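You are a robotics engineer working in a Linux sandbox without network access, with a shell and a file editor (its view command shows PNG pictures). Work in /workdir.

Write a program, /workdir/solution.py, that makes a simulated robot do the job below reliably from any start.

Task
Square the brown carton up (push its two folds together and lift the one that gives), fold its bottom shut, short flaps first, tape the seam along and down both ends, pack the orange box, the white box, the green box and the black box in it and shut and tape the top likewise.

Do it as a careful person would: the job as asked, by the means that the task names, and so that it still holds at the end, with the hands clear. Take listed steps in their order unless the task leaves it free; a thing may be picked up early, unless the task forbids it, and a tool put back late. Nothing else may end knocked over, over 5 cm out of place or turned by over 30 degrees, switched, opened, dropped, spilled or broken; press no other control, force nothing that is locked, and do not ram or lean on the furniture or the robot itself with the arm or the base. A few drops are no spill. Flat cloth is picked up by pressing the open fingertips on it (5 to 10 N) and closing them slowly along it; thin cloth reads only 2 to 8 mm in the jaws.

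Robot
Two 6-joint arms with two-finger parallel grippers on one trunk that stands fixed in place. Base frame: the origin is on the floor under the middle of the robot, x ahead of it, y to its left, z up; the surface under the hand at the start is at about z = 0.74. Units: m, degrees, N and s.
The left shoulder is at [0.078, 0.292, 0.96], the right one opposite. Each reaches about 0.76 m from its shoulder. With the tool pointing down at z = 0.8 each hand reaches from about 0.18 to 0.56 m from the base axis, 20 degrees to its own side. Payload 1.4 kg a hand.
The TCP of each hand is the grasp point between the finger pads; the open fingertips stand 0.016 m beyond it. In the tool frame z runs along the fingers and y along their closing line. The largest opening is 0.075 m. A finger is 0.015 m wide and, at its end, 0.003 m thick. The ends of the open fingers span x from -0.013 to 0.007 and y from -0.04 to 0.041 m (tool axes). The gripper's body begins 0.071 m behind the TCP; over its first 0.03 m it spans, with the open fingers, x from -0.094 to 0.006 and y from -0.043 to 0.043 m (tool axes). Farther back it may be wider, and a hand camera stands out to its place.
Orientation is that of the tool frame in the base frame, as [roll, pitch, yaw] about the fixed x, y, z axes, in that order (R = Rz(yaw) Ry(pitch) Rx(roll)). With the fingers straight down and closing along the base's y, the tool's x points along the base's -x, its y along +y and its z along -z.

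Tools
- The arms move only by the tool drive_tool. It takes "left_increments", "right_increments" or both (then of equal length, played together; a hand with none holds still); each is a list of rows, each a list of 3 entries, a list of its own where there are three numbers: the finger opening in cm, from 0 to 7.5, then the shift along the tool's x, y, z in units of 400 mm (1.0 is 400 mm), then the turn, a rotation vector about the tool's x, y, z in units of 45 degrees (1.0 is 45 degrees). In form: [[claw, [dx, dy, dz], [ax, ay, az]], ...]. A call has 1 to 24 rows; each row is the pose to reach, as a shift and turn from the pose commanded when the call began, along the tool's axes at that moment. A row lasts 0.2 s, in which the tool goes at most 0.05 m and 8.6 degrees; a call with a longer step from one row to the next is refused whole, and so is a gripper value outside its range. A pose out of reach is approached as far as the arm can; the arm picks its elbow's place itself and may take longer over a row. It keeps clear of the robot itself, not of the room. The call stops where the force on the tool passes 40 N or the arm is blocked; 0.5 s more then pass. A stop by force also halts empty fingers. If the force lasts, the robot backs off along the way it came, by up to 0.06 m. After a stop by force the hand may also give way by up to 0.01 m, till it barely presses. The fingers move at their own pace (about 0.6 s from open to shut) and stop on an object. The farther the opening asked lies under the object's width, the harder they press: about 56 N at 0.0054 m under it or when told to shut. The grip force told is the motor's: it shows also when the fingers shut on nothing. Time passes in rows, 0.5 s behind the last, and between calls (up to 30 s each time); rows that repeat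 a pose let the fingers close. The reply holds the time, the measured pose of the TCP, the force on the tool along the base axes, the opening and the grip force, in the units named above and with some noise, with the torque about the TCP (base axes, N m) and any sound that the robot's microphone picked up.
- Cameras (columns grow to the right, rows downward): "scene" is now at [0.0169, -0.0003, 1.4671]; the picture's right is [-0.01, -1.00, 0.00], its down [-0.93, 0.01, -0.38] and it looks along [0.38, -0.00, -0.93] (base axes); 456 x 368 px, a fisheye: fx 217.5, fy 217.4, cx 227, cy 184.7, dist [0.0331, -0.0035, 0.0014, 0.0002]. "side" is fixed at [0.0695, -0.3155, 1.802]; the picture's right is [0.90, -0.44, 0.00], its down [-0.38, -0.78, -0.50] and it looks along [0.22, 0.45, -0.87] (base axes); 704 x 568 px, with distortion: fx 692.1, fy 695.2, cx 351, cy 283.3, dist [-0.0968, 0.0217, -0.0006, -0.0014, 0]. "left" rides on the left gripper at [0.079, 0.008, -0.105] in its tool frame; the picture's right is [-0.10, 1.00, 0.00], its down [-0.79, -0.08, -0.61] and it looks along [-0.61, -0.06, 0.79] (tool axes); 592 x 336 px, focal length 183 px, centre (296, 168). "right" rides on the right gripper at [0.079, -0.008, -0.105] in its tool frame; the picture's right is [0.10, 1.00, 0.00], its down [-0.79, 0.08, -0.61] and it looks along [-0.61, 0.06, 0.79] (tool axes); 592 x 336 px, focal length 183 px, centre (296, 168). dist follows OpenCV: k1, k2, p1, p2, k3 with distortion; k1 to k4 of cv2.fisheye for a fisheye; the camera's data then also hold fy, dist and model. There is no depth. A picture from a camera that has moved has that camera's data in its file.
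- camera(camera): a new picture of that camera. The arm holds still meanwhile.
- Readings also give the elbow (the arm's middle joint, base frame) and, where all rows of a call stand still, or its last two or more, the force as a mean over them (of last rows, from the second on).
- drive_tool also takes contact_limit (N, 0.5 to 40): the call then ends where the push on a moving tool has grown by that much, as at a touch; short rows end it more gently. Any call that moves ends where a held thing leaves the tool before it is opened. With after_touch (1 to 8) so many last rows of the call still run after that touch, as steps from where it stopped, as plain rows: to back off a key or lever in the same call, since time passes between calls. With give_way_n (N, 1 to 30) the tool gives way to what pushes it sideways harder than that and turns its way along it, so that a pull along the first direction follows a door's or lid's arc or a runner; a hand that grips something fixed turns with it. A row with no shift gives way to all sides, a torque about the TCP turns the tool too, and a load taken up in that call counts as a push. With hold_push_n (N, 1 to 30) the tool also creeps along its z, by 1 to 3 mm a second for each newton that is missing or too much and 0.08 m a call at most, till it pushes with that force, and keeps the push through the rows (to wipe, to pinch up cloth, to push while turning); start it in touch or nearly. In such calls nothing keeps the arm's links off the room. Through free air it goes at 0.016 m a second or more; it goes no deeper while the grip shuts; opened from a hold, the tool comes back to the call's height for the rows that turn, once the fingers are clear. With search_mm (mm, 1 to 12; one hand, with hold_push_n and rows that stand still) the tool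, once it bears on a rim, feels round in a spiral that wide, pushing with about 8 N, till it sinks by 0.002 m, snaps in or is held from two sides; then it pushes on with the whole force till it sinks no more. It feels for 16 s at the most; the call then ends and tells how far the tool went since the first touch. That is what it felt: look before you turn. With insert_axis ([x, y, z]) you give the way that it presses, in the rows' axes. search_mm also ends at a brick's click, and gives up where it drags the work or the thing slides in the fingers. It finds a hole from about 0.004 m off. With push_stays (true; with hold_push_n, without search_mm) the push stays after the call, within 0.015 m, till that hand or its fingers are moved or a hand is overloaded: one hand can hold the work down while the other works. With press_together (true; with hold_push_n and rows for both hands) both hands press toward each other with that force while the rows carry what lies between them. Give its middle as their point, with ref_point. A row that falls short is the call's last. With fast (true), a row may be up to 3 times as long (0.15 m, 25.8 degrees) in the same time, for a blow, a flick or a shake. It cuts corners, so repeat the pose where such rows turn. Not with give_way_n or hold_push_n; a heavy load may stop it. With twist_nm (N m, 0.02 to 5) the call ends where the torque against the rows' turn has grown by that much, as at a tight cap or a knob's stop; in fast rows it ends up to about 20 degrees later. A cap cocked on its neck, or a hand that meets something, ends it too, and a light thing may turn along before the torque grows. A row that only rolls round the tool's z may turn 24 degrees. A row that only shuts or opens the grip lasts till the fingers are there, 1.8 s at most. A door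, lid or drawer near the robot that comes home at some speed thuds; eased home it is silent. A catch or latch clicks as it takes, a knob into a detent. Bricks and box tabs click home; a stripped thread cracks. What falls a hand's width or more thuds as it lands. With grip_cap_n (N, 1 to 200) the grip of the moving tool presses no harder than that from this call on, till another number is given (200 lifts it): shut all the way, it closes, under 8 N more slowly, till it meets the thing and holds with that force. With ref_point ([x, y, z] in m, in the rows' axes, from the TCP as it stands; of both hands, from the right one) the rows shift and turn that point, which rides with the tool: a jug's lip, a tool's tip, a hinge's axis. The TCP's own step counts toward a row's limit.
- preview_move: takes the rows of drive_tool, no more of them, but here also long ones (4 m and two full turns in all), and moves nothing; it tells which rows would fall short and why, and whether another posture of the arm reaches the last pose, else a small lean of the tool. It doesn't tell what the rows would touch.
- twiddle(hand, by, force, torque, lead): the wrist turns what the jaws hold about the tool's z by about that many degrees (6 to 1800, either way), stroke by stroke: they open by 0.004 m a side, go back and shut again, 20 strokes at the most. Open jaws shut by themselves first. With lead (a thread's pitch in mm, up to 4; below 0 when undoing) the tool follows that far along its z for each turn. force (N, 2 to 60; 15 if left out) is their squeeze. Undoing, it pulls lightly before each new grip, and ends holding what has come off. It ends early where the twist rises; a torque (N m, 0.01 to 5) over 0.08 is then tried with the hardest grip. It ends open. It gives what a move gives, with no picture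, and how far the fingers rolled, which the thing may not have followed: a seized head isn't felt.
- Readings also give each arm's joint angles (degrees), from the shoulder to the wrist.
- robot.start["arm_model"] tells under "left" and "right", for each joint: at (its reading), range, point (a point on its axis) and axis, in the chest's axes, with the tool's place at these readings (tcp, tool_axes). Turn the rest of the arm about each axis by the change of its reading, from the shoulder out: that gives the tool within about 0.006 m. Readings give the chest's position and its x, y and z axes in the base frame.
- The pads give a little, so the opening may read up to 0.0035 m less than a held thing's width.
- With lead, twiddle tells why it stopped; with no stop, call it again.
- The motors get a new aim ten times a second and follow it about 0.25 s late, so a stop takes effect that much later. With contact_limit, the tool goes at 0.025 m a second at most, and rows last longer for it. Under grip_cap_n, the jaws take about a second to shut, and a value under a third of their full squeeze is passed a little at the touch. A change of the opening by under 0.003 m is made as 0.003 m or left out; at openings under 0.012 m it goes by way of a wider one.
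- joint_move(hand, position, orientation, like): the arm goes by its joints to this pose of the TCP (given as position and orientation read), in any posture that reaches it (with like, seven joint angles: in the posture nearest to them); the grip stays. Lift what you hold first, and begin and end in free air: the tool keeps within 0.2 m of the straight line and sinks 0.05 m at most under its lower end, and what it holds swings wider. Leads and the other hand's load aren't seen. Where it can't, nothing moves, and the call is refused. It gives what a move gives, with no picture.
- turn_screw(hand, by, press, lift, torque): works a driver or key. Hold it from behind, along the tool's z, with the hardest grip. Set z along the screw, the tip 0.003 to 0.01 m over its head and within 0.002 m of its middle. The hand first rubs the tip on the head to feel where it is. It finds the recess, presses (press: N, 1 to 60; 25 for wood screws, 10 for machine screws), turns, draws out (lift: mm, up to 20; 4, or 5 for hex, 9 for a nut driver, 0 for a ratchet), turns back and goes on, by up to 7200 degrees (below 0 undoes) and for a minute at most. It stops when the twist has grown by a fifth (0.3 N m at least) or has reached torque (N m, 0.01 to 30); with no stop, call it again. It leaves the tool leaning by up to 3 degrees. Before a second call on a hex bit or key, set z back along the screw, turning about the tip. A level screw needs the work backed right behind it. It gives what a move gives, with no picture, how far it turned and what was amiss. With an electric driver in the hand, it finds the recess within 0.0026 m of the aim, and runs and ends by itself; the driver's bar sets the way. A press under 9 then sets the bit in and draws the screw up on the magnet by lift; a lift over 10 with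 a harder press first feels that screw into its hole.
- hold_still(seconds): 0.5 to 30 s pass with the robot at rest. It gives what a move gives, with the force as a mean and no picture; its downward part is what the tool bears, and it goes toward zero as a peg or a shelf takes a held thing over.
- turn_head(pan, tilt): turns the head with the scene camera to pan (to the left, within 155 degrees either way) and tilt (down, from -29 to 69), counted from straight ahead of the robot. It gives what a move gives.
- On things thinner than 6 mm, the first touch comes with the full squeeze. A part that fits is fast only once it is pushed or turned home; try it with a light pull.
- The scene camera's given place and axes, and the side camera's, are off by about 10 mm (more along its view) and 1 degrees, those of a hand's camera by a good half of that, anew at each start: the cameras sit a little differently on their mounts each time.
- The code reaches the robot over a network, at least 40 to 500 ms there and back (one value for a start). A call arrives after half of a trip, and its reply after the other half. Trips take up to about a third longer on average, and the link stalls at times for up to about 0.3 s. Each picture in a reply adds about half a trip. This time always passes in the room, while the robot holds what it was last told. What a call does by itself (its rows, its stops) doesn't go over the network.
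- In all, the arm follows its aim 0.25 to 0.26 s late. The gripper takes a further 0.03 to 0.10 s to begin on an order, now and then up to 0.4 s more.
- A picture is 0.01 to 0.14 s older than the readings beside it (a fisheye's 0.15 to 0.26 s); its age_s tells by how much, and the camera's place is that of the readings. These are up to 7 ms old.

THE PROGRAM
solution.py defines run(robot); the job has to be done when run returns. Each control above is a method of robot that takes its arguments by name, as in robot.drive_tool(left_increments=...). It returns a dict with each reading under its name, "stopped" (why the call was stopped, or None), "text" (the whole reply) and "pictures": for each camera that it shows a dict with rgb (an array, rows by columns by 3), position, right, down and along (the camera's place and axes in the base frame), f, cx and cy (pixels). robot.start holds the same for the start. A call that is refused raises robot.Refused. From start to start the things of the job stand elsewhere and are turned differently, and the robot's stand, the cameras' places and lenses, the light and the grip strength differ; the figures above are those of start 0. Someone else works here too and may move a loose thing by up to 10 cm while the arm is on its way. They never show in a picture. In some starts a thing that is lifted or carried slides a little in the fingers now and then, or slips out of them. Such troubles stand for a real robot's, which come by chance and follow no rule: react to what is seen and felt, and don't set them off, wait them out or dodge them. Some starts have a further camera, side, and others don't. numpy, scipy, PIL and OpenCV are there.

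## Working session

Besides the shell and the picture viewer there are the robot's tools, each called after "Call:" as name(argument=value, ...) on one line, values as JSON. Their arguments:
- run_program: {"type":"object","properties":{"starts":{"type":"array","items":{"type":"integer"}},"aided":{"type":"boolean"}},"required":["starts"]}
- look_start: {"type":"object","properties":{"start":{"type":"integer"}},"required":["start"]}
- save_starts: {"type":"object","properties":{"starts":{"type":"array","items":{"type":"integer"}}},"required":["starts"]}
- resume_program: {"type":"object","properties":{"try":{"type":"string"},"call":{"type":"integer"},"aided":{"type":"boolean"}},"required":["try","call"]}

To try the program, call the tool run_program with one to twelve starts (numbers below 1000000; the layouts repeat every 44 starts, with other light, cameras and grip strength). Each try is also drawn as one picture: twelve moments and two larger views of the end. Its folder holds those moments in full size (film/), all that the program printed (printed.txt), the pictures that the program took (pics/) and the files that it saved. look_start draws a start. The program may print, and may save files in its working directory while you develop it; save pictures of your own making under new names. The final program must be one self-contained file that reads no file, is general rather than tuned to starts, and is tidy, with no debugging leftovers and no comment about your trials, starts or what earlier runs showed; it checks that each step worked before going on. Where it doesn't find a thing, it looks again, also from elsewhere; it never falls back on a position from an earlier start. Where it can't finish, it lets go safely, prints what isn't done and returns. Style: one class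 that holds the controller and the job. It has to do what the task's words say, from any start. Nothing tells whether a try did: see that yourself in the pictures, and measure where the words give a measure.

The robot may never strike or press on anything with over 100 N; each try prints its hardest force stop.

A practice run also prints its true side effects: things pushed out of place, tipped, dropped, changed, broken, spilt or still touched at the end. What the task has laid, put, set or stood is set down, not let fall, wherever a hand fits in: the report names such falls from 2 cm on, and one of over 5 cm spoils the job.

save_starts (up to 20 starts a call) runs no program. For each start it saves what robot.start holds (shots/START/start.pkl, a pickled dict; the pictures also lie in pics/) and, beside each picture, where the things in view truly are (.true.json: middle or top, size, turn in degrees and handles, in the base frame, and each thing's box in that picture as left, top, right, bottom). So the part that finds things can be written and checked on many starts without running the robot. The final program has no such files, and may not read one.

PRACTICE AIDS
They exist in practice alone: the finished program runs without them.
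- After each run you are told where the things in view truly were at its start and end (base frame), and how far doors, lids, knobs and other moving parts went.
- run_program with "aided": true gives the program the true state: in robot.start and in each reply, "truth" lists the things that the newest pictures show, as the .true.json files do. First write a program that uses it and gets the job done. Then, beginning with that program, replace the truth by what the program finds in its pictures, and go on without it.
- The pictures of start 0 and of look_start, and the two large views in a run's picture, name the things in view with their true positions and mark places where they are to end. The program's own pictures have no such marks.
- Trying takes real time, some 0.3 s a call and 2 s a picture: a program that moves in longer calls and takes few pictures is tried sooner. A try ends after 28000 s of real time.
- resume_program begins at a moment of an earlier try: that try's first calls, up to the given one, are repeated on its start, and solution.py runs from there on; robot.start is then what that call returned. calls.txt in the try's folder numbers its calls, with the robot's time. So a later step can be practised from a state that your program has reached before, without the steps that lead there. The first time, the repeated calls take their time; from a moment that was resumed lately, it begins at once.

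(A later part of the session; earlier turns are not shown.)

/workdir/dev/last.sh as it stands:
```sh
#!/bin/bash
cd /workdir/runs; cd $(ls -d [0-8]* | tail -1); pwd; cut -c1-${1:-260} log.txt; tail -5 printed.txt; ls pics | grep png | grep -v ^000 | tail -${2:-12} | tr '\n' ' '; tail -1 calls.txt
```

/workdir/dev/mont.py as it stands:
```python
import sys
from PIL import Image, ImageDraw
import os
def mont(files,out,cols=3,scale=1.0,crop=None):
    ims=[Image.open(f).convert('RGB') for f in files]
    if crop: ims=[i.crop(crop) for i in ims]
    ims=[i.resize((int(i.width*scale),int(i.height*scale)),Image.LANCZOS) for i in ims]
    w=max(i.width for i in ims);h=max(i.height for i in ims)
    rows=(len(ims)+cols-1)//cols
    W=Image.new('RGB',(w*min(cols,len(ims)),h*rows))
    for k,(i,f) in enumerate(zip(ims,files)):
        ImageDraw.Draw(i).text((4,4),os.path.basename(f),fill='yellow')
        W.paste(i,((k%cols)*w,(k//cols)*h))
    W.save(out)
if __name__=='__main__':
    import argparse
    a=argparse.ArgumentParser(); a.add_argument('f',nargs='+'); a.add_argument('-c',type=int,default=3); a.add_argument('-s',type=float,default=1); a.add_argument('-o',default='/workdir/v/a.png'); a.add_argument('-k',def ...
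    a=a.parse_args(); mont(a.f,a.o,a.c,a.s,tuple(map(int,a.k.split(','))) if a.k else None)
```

Call:
resume_program(try="039_start26", call=155, aided=true)

```text
start 26: the program ran to its end; ended at 361 s after 18 calls; force stops 0; side effects: ct carton front bottom is still touched; ct gun is still touched; picture: runs/040_start26/film.png
truly, at the start (base frame, m): orange box middle [0.62, -0.148, 0.757], turned 109.0 degrees; brown carton inside top [0.333, 0.078, 0.808], turned -89.0 degrees; white box middle [0.574, 0.067, 0.757], turned -93.0 degrees; green box middle [0.615, 0.157, 0.757], turned -96.0 degrees; black box middle [0.54, 0.18, 0.757], turned -93.0 degrees; brown carton back bottom flap middle [0.295, -0.052, 0.75], turned to 0.0 degrees (shut 90.0, open 0.0); brown carton back wall middle [0.374, -0.051, 0.75], turned to 178.0 degrees (shut 90.0, open 0.0); brown carton front bottom flap middle [0.294, 0.078, 0.742], turned to 0.0 degrees (shut 90.0, open 0.0); brown carton left bottom flap middle [0.298, 0.108, 0.748], turned to 0.0 degrees (shut 90.0, open 0.0); red tape gun middle [0.409, 0.329, 0.769], turned 10.0 degrees; brown carton back top flap middle [0.453, -0.051, 0.75], turned to 0.0 degrees (shut 90.0, open 0.0); brown carton left wall middle [0.373, 0.109, 0.748], turned to 2.0 degrees (shut 90.0, open 0.0); brown carton left top flap middle [0.447, 0.109, 0.748], turned to 0.0 degrees (shut 90.0, open 0.0); brown carton front top flap middle [0.452, 0.079, 0.742], turned to 0.0 degrees (shut 90.0, open 0.0); white guide roller middle [0.405, 0.485, 0.762], turned -90.0 degrees; roll hub middle [0.29, 0.505, 0.756], turned -90.0 degrees
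truly, at the end (base frame, m): brown carton middle [0.359, 0.062, 0.851], turned 0.0 degrees; orange box middle [0.62, -0.148, 0.757], turned 109.0 degrees; brown carton inside top [0.359, 0.129, 0.891], turned 0.0 degrees; white box middle [0.574, 0.067, 0.757], turned -93.0 degrees; green box middle [0.615, 0.157, 0.757], turned -96.0 degrees; black box middle [0.54, 0.18, 0.757], turned -93.0 degrees; brown carton left bottom flap middle [0.299, 0.127, 0.889], turned to 97.9 degrees (shut 90.0, open 0.0); red tape gun middle [0.465, 0.114, 0.994], turned -17.0 degrees; brown carton front bottom flap middle [0.359, 0.095, 0.897], turned to 90.6 degrees (shut 90.0, open 0.0); brown carton left wall middle [0.266, 0.129, 0.851], turned to 87.1 degrees (shut 90.0, open 0.0); brown carton back bottom flap middle [0.366, 0.162, 0.897], turned to 90.4 degrees (shut 90.0, open 0.0); brown carton left top flap middle [0.266, 0.129, 0.776], turned to 0.8 degrees (shut 90.0, open 0.0); brown carton right bottom flap middle [0.427, 0.13, 0.888], turned to 98.1 degrees (shut 90.0, open 0.0); brown carton front top flap middle [0.359, 0.061, 0.772], turned to -2.2 degrees (shut 90.0, open 0.0); brown carton back wall middle [0.366, 0.195, 0.851], turned to 92.9 degrees (shut 90.0, open 0.0); brown carton right wall middle [0.459, 0.128, 0.851], turned to 87.1 degrees (shut 90.0, open 0.0)
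truly, parts that move: brown carton back bottom flap turns from 90 (shut) to 0 (open) degrees: 0 at the start, 0 to 90.6 on the way, 90.4 at the end; brown carton back wall turns from 90 (shut) to 0 (open) degrees: 178 at the start, 92.9 to 178 on the way, 92.9 at the end; brown carton front bottom flap turns from 90 (shut) to 0 (open) degrees: 0 at the start, 0 to 90.6 on the way, 90.6 at the end; brown carton left bottom flap turns from 90 (shut) to 0 (open) degrees: 0 at the start, 0 to 97.9 on the way, 97.9 at the end; brown carton back top flap turns from 90 (shut) to 0 (open) degrees: 0 at the start, 0 to 0 on the way, 0 at the end; brown carton left wall turns from 90 (shut) to 0 (open) degrees: 2 at the start, 2 to 87.1 on the way, 87.1 at the end; brown carton left top flap turns from 90 (shut) to 0 (open) degrees: 0 at the start, 0 to 0.9 on the way, 0.8 at the end; brown carton front top flap turns from 90 (shut) to 0 (open) degrees: 0 at the start, -2.2 to 0.8 on the way, -2.2 at the end
```

```bash
cd /workdir; dev/last.sh; d=$(ls -d runs/0* | tail -1)/pics; python3 dev/mont.py $(ls $d/*side.png | tail -4) -c 2 -s 3.2 -k 230,130,470,330
```

```text
/workdir/runs/040_start26
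#162 held l[0.357 0.103 1.086] F[-1.6  1.2  5.6] r[0.289 0.067 0.897] F[ 0.6 -2.2 17.3] backB=90 frontB=91 leftB=98 right wall=87 rightB=98 [0.359, 0.061, 0.851] 0.0 90
      roller [0.412  0.1273 0.9096] lean -6.9 side 1.9 gun off [ 2. -2.  0.] 15.0 88 []
#163 far l[0.408 0.108 1.073] F[ 1.7  0.  -1.8] r[0.289 0.068 0.897] F[-0.1 -2.2 16.3] backB=90 frontB=91 frontT=-2 leftB=98 right wall=87 rightB=98 [0.359, 0.062, 0.851] 0.0 90
      roller [0.468  0.1435 0.8998] lean -8.6 side 5.5 gun off [ 3. -2. -2.] 33.0 84 []
== MARK far call 163 t=350
#165 over l[0.461 0.103 1.09 ] F[-3.1 -0.4 -5.7] r[0.289 0.068 0.897] F[ 0.3 -2.  16.5] backB=90 frontB=91 frontT=-2 leftB=98 right wall=87 rightB=98 [0.359, 0.062, 0.851] 0.0 90
      roller [0.5214 0.1235 0.9151] lean -8.7 side 0.9 gun off [ 2. -3. -4.] 11.0 88 []
#167 ('down', 25) l[0.483 0.103 1.071] F[-5.1 -1.4 -4.2] r[0.289 0.068 0.897] F[-0.8 -1.9 16.2] backB=90 frontB=91 frontT=-2 leftB=98 right wall=87 rightB=98 [0.359, 0.062, 0.851] 0.0 90
      roller [0.531  0.125  0.8921] lean -4.7 side 1.1 gun off [ 1. -3. -5.] 22.0 88 []
#169 ('down', 45) l[0.477 0.103 1.048] F[ 2.   0.  -3.2] r[0.289 0.068 0.897] F[-0.9 -2.2 16.5] backB=90 frontB=91 frontT=-2 leftB=98 right wall=87 rightB=98 [0.359, 0.062, 0.851] 0.0 90
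      roller [0.52   0.1246 0.8676] lean -2.8 side 1.2 gun off [ 1. -2. -4.] 36.0 88 []
#171 ('down', 55) l[0.477 0.101 1.041] F[4.4 1.1 2. ] r[0.289 0.068 0.897] F[ 0.3 -1.2 14.9] backB=90 frontB=91 frontT=-2 leftB=98 right wall=87 rightB=98 [0.359, 0.062, 0.851] 0.0 90
      roller [0.5242 0.1177 0.8611] lean -4.3 side -0.5 gun off [ 2. -2. -4.] 1.0 90 []
#173 ('down', 62) l[0.475 0.101 1.04 ] F[5.2 1.6 4.8] r[0.289 0.068 0.897] F[ 0.8 -1.4 15.5] backB=90 frontB=91 frontT=-2 leftB=98 right wall=87 rightB=98 [0.359, 0.062, 0.851] 0.0 90
      roller [0.5255 0.1115 0.8612] lean -5.5 side -2.4 gun off [ 3. -1. -3.] -17.0 92 []
== MARK cut call 173 t=361
202_right.png 213_side.png 215_side.png 217_side.png 219_side.png 222_side.png 173 361.1 s camera
```

```bash
cd /workdir; ls; ls runs | tail -20; wc -l src/*.py dev/*.py
```

```text
__pycache__
dev
pics
runs
shots
solution.py
src
start0
v
024_start26
025_start26
026_start26
027_start26
028_start26
029_start26
030_start26
031_start26
032_start26
033_start1
034_start0
034_start1
034_start26
035_start26
036_start26
037_start26
038_start26
039_start26
040_start26
900_start26
  320 src/a_geo.py
  183 src/b_core.py
   75 src/c_calib.py
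    3 src/z_end.py
  115 dev/base.py
   27 dev/cam.py
   23 dev/col.py
   27 dev/dry.py
   27 dev/fith.py
   25 dev/fith2.py
   14 dev/fitk.py
   46 dev/kin.py
   22 dev/lay.py
   29 dev/lib0.py
   18 dev/lib1.py
   18 dev/mont.py
   41 dev/off.py
   16 dev/tr.py
   54 dev/wrap.py
 1083 total
```

View /workdir/v/a.png

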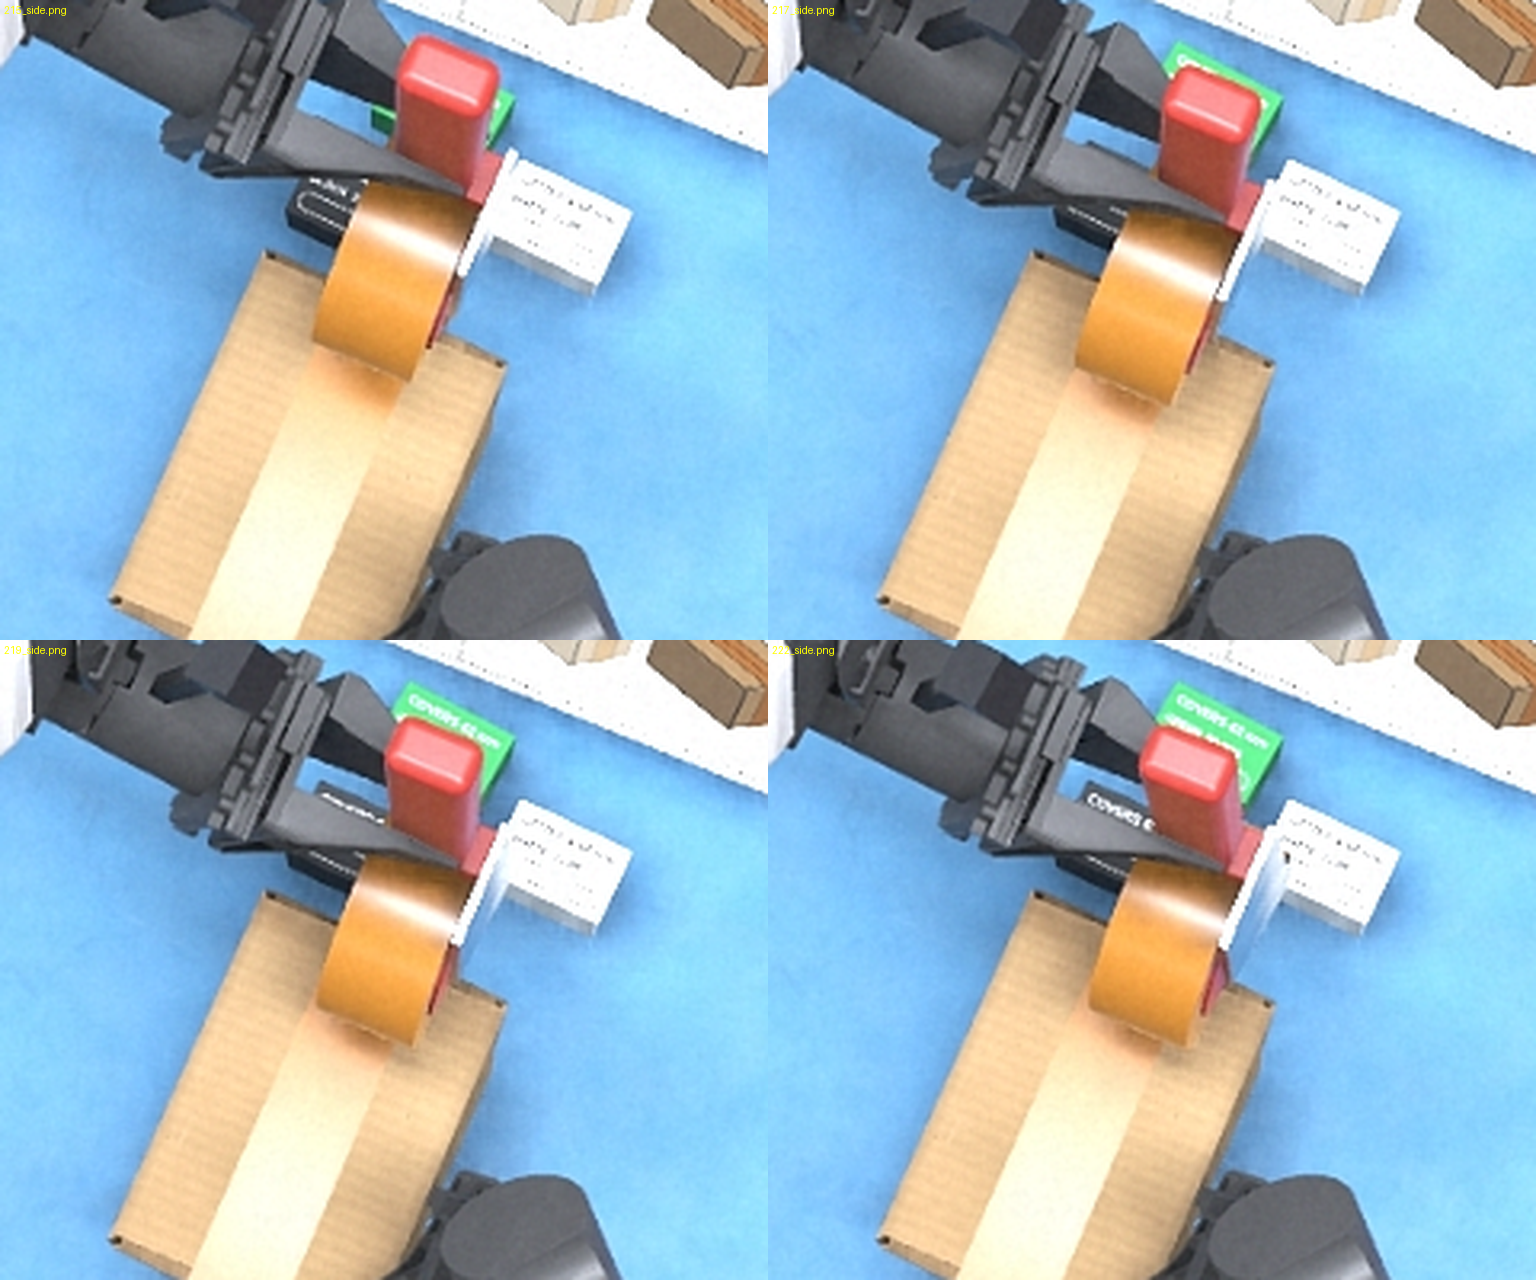

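```bash
cd /workdir; cat src/a_geo.py
```

```text
"""Makes up a flat carton, tapes its bottom, packs four boxes and shuts and tapes its top.

Lengths are in metres and angles in degrees. A pose is a pair (position, rotation matrix) in the
base frame. A solid is the array of corners of a convex body.
"""
import itertools

import cv2
import numpy as np
from scipy.ndimage import gaussian_filter1d
from scipy.spatial.transform import Rotation

LEFT, RIGHT = HANDS = ('left', 'right')
SIDE = {LEFT: 1, RIGHT: -1}
X, Y, Z = np.eye(3)
DOWN = np.diag([-1.0, 1.0, -1.0])
TABLE = 0.74

# The arms: joint ranges, link lengths, and how far each joint yields (degrees per N m).
RANGES = np.array([[-148, 173], [-88, 118], [2, 175], [-88, 88], [2, 178], [-118, 118]], float)
SHOULDER, UPPER_ARM, WRIST = 0.02, 0.264, 0.0741
FOREARM = np.array([-0.06, 0, 0.245])
TOOL = np.array([0.044, 0, 0.1663])
YIELD = np.array([0.17, 0.17, 0.17, 5.05, 5.05, 5.05])
TIP = np.array([-0.002, 0, 0.016])
OPEN = 7.5

# The carton's inside, the half heights of its walls, its flaps and its card; the boxes.
LENGTH, WIDTH, FLAP, CARD = 0.19, 0.13, 0.065, 0.004
HINGES = (0.0465, 0.042, 0.0465, 0.042)
BOX = np.array([0.072, 0.048, 0.034])

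# For each colour: the range of log(r/g), of log(g/b) and of the brightest channel, and the mix of
# channels that sets it off best from the bench.
COLOURS = {
    'brown': ((0.06, 0.36), (0.13, 0.55), (45, 255), (1, 0, -1)),
    'orange': ((0.38, 1.2), (0.25, 1.6), (80, 255), (1, 0, -1)),
    'green': ((-2.0, -0.25), (0.15, 1.0), (40, 255), (0, 1, -1)),
    'white': ((-0.1, 0.1), (-0.12, 0.12), (175, 255), (1, 0, 0)),
    'black': ((-0.2, 0.15), (-0.25, 0.15), (0, 105), (0, 0, -1)),
    'red': ((0.6, 3.0), (-0.3, 0.25), (70, 255), (1, -0.5, -0.5)),
}


class Failure(RuntimeError):
    """A step of the job that could not be done."""


def vec(*values):
    return np.array(values, float)


def unit(v):
    return v / np.linalg.norm(v)


def rot(axis, degrees):
    x, y, z = axis
    cross = np.array([[0, -z, y], [z, 0, -x], [-y, x, 0]])
    angle = np.radians(degrees)
    return np.eye(3) + np.sin(angle) * cross + (1 - np.cos(angle)) * cross @ cross


def turned(rotation_vector):
    return Rotation.from_rotvec(rotation_vector, degrees=True).as_matrix()


def turn_between(start, end):
    """The rotation vector from one orientation to another, in the axes of the first."""
    return Rotation.from_matrix(start.T @ end).as_rotvec(degrees=True)


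def bearing(v):
    return np.degrees(np.arctan2(v[1], v[0]))


def wrap(angle, period):
    return (angle + period / 2) % period - period / 2


def facing(hand, lean=0, tilt=0, yaw=0, roll=0):
    """Fingers down, rolled, leant with the tips inward, tilted with the tips ahead, then yawed."""
    side = SIDE[hand]
    return rot(Z, yaw) @ rot(Y, -tilt) @ rot(X, -side * lean) @ rot(Z, side * roll) @ DOWN


def tip_at(point, axes):
    """The pose that has the fingertips at a point."""
    return point - axes @ TIP, axes


def arm_base(hand):
    return vec(0.06, 0.3 * SIDE[hand], 0.96)


def links(hand, q):
    """The shoulder, elbow, two wrist points and TCP at some joint angles, and the tool's axes."""
    side = SIDE[hand]
    steps = ((rot(Z, -side * q[0]), SHOULDER * X), (rot(Y, q[1]), UPPER_ARM * Z), (rot(Y, q[2]), FOREARM),
             (rot(Y, q[3]), WRIST * Z), (rot(X, side * (90 - q[4])) @ rot(Z, -side * q[5]), TOOL))
    points, axes = [arm_base(hand)], np.eye(3)
    for joint, link in steps:
        axes = axes @ joint
        points.append(points[-1] + axes @ link)
    return points[1:], axes


def forward(hand, q):
    points, axes = links(hand, q)
    return points[-1], axes


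def inverse(hand, position, axes):
    """The joint angles for a pose, and the reach (in mm) that the arm has left there."""
    side = SIDE[hand]
    wrist = position - axes @ TOOL - arm_base(hand)
    heading = bearing(wrist)
    local = rot(Z, -heading) @ axes
    pitch = (np.arctan2(local[0, 2], local[2, 2]) + 0.4 * np.pi) % (2 * np.pi) - 0.4 * np.pi
    out = np.hypot(*wrist[:2]) - SHOULDER - WRIST * np.sin(pitch)
    up = wrist[2] - WRIST * np.cos(pitch)
    forearm, span = np.linalg.norm(FOREARM), np.hypot(out, up)
    bend = np.arccos(np.clip((span ** 2 - UPPER_ARM ** 2 - forearm ** 2) / (2 * UPPER_ARM * forearm), -1, 1))
    shoulder = np.arctan2(out, up) - np.arctan2(forearm * np.sin(bend), UPPER_ARM + forearm * np.cos(bend))
    elbow = bend + np.arctan2(-FOREARM[0], FOREARM[2])
    q = np.degrees([0, shoulder, elbow, pitch - shoulder - elbow,
                    np.pi / 2 + side * np.arcsin(np.clip(local[1, 2], -1, 1)),
                    -side * np.arctan2(local[1, 0], local[1, 1])])
    q[0] = -side * heading
    return q, (UPPER_ARM + forearm - span) * 1000


def arm_with_errors(hand, q, errors):
    """The tool's pose on an arm whose joints' zeros (six errors), place (three) and plumb (two) are off."""
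    position, axes = forward(hand, q + errors[:6])
    plumb = rot(X, errors[9]) @ rot(Y, errors[10])
    return arm_base(hand) + plumb @ (position - arm_base(hand)) + errors[6:9], plumb @ axes


def block(low, high):
    return np.array(list(itertools.product(*zip(low, high))), float)


def placed(solid, position, axes):
    return solid @ axes.T + position


def hand_solids(opening):
    """Fingers, body, wrist and camera in the tool frame, at an opening in metres."""
    finger = vec((0.006, 0, 0.016), (-0.009, 0, 0.016), (0.006, 0.003, 0.016), (-0.009, 0.003, 0.016),
                 (0.006, 0, -0.065), (0.006, 0.024, -0.055), (-0.094, 0, -0.047), (-0.094, 0, -0.065),
                 (-0.094, 0.012, -0.055), (-0.05, 0.036, -0.06), (-0.02, 0.036, -0.06)) + opening / 2 * Y
    return [finger, finger * (1, -1, 1), block((-0.094, -0.05, -0.09), (0.006, 0.05, -0.064)),
            block((-0.078, -0.034, -0.2), (-0.01, 0.034, -0.09)), block((0.058, -0.028, -0.13), (0.1, 0.028, -0.088))]


def carton_solids(centre, axes, fold=90, upper=(0, 0, 0, 0), lower=(0, 0, 0, 0)):
    """The carton's four walls, each followed by its flaps toward +z and -z, folded in by the given angles.

    In the carton's frame x runs along the long walls and z along the tube. The walls face -y, +x, +y and -x.
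    """
    across = rot(Z, fold) @ X
    corner = -(LENGTH * X + WIDTH * across) / 2
    solids = []
    for i, along in enumerate((X, across, -X, -across)):
        span, out = (LENGTH, WIDTH)[i % 2], np.cross(along, Z)
        wall = block((-CARD / 2, 0, -HINGES[i]), (span + CARD / 2, CARD, HINGES[i]))
        flap = block((CARD / 2, -CARD / 2, 0), (span - CARD / 2, CARD / 2, FLAP + i % 2 * CARD / 2))
        solids.append(placed(wall, corner, np.c_[along, out, Z]))
        for end, angle in ((1, upper[i]), (-1, lower[i])):
            flap_axes = rot(along, -end * angle) @ np.c_[along, out, end * Z]
            solids.append(placed(flap, corner + out * CARD / 2 + end * HINGES[i] * Z, flap_axes))
        corner = corner + span * along
    return [placed(solid, centre, axes) for solid in solids]


def flat_solids(x, y, yaw):
    return carton_solids(vec(x, y, TABLE + 0.0062), rot(Z, yaw) @ np.c_[-Y, Z, -X], fold=2)


def box_solid(centre, yaw):
    return placed(block(-BOX / 2, BOX / 2), centre, rot(Z, yaw))


def project(view, points):
    """Where points of the base frame lie in a picture."""
    local = (points - view['position']) @ view['axes']
    if view.get('model') == 'fisheye':
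        radius = np.hypot(local[..., 0], local[..., 1]) + 1e-9
        angle = np.arctan2(radius, local[..., 2])
        scale = angle * np.polyval([*view['dist'][::-1], 1], angle ** 2) / radius
    else:
        scale = 1 / np.maximum(local[..., 2], 0.004)
    return local[..., :2] * scale[..., None] * (view['f'], view.get('fy', view['f'])) + (view['cx'], view['cy'])


def sample(image, pixels):
    pixels = pixels.astype(np.float32)
    return cv2.remap(image, pixels[..., 0], pixels[..., 1], cv2.INTER_LINEAR)


def is_colour(rgb, colour):
    logs = np.log(rgb + 3.0)
    values = (logs[..., 0] - logs[..., 1], logs[..., 1] - logs[..., 2], rgb.max(-1))
    return np.all([(low <= value) & (value <= high) for value, (low, high) in zip(values, COLOURS[colour])], axis=0)


def shadow(view, solids):
    """The mask of the pixels that solids cover."""
    mask = np.zeros(view['rgb'].shape[:2], np.uint8)
    for solid in solids:
        if ((solid - view['position']) @ view['axes'][:, 2]).max() > 0.01:
            hull = cv2.convexHull(np.rint(project(view, solid) * 16).astype(np.int32))
            cv2.fillConvexPoly(mask, hull, 255, shift=4)
    return mask


def outline(view, solids, spacing=4):
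    """Points on the unhidden silhouette of solids, as weights on their corners, and the outward normals."""
    corners = np.concatenate(solids)
    weights, tangents, first = [], [], 0
    for solid in solids:
        pixels = project(view, solid).astype(np.float32)
        hull = cv2.convexHull(pixels, returnPoints=False).ravel()
        for i, j in zip(hull, np.roll(hull, -1)):
            count = int(min(np.linalg.norm(pixels[j] - pixels[i]) / spacing, 40))
            for share in (np.arange(count) + 1) / (count + 1):
                weights.append(np.zeros(len(corners)))
                weights[-1][[first + i, first + j]] = 1 - share, share
                tangents.append(solid[j] - solid[i])
        first += len(solid)
    weights, tangents = np.reshape(weights, (-1, len(corners))), np.reshape(tangents, (-1, 3))
    pixels = project(view, weights @ corners)
    normals = (project(view, weights @ corners + 0.01 * tangents) - pixels)[:, ::-1] * (1, -1)
    normals /= np.linalg.norm(normals, axis=1, keepdims=True)
    if not len(pixels):
        return weights, normals
    probes = pixels[:, None] + normals[:, None] * vec(-3, 2, 4)[:, None]
    keep = (sample(shadow(view, solids), probes)[:, 1:] < 128).all(1) & sample(view['clear'], probes).all(1)
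    return weights[keep], normals[keep]


def find_edges(view, pixels, normals, colour, reach):
    """How far along each normal a region of some colour ends; NaN where it doesn't within reach."""
    steps = np.arange(-reach - 4, reach + 4.1, 0.5)
    probes = pixels[:, None] + normals[:, None] * steps[:, None]
    strips = sample(view['rgb'], probes)
    fall = -gaussian_filter1d(strips @ COLOURS[colour][3], 1.6, axis=1, order=1)
    inside = is_colour(strips, colour)
    clear = sample(view['clear'], probes) > 0
    ends = (np.roll(inside, 4, 1) | np.roll(inside, 7, 1)) & ~np.roll(inside, -7, 1) & np.roll(clear, -4, 1)
    peaks = (fall >= np.roll(fall, 1, 1)) & (fall >= np.roll(fall, -1, 1)) & (fall > 2.5) & (np.abs(steps) <= reach)
    score = fall * (ends & peaks) / (1 + (steps / reach) ** 2)
    rows, best = np.arange(len(pixels)), score.argmax(1)
    before, at, after = (fall[rows, best + k] for k in (-1, 0, 1))
    offsets = steps[best] + 0.25 * (after - before) / np.maximum(2 * at - before - after, 1e-6)
    return np.where(score[rows, best] > 0, offsets, np.nan)


def fit_outline(build, start, spread, colour, reaches, extra=lambda x: ()):
    """Fits the parameters of build(x) -> (solids, views) so that the silhouettes lie on the pictures' edges.

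    Spread is how far each parameter may be off its start; extra(x) gives further, weighted residuals.
    Returns the parameters and, for each view, its number of silhouette points and of those on an edge.
    """
    start, spread = np.asarray(start, float), np.asarray(spread, float)
    change = np.zeros(len(start))
    for reach in reaches:
        solids, views = build(start + change * spread)
        marks, counts = [], []
        for view in views:
            weights, normals = outline(view, solids)
            pixels = project(view, weights @ np.concatenate(solids))
            offsets = find_edges(view, pixels, normals, colour, reach) if len(pixels) else np.zeros(0)
            found = ~np.isnan(offsets)
            marks.append((weights[found], normals[found], (pixels + normals * offsets[:, None])[found]))
            counts.append((len(offsets), np.sum(np.abs(offsets[found]) < 1.2)))

        def misses(change):
            x = start + change * spread
            solids, views = build(x)
            corners = np.concatenate(solids)
            return np.concatenate([np.sum((project(view, weights @ corners) - edges) * normals, axis=1)
                                   for view, (weights, normals, edges) in zip(views, marks)] + [extra(x)])

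        miss = misses(change)
        slopes = np.array([(misses(change + 0.01 * e) - miss) / 0.01 for e in np.eye(len(start))]).T
        step, edge_count = np.zeros(len(start)), sum(len(mark[0]) for mark in marks)
        for tolerance in np.geomspace(reach, max(0.5, reach / 8), 5):
            trust = 0.5 / (1 + ((miss + slopes @ step) / tolerance) ** 2)
            trust[edge_count:] = 1
            step = -np.linalg.solve(slopes.T * trust @ slopes + np.eye(len(start)), slopes.T * trust @ miss + change)
        change += step
    return start + change * spread, np.array(counts)


def top_view(view, height, cell=0.003):
    """A picture redrawn on a level plane: its pixels, which of them are unhidden, and their places."""
    xs, ys = np.meshgrid(np.arange(0.05, 0.85, cell), np.arange(-0.65, 0.65, cell), indexing='ij')
    places = np.dstack([xs, ys, np.full_like(xs, height)])
    pixels = project(view, places)
    return sample(view['rgb'], pixels), sample(view['clear'], pixels) > 0, places


def best_rectangle(votes, places, size, yaws):
    """The (x, y, yaw) of the rectangle with the most votes inside and the fewest around, and its score."""
    cell = places[1, 0, 0] - places[0, 0, 0]
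    half = int(np.hypot(*size) / 2 / cell) + 6
    grid = np.dstack([*np.mgrid[-half:half + 1, -half:half + 1], np.zeros((2 * half + 1,) * 2)]) * cell
    found = []
    for yaw in yaws:
        beyond = (np.abs(grid @ rot(Z, yaw))[..., :2] - np.divide(size, 2)).max(-1)
        kernel = (beyond < 0) - 0.7 * ((beyond > cell) & (beyond < 4 * cell))
        scores = cv2.filter2D(votes.astype(np.float32), -1, kernel / np.sum(beyond < 0), borderType=cv2.BORDER_CONSTANT)
        best = np.unravel_index(scores.argmax(), scores.shape)
        found.append((scores[best], *places[best][:2], yaw))
    score, *pose = max(found)
    return vec(*pose), score
```

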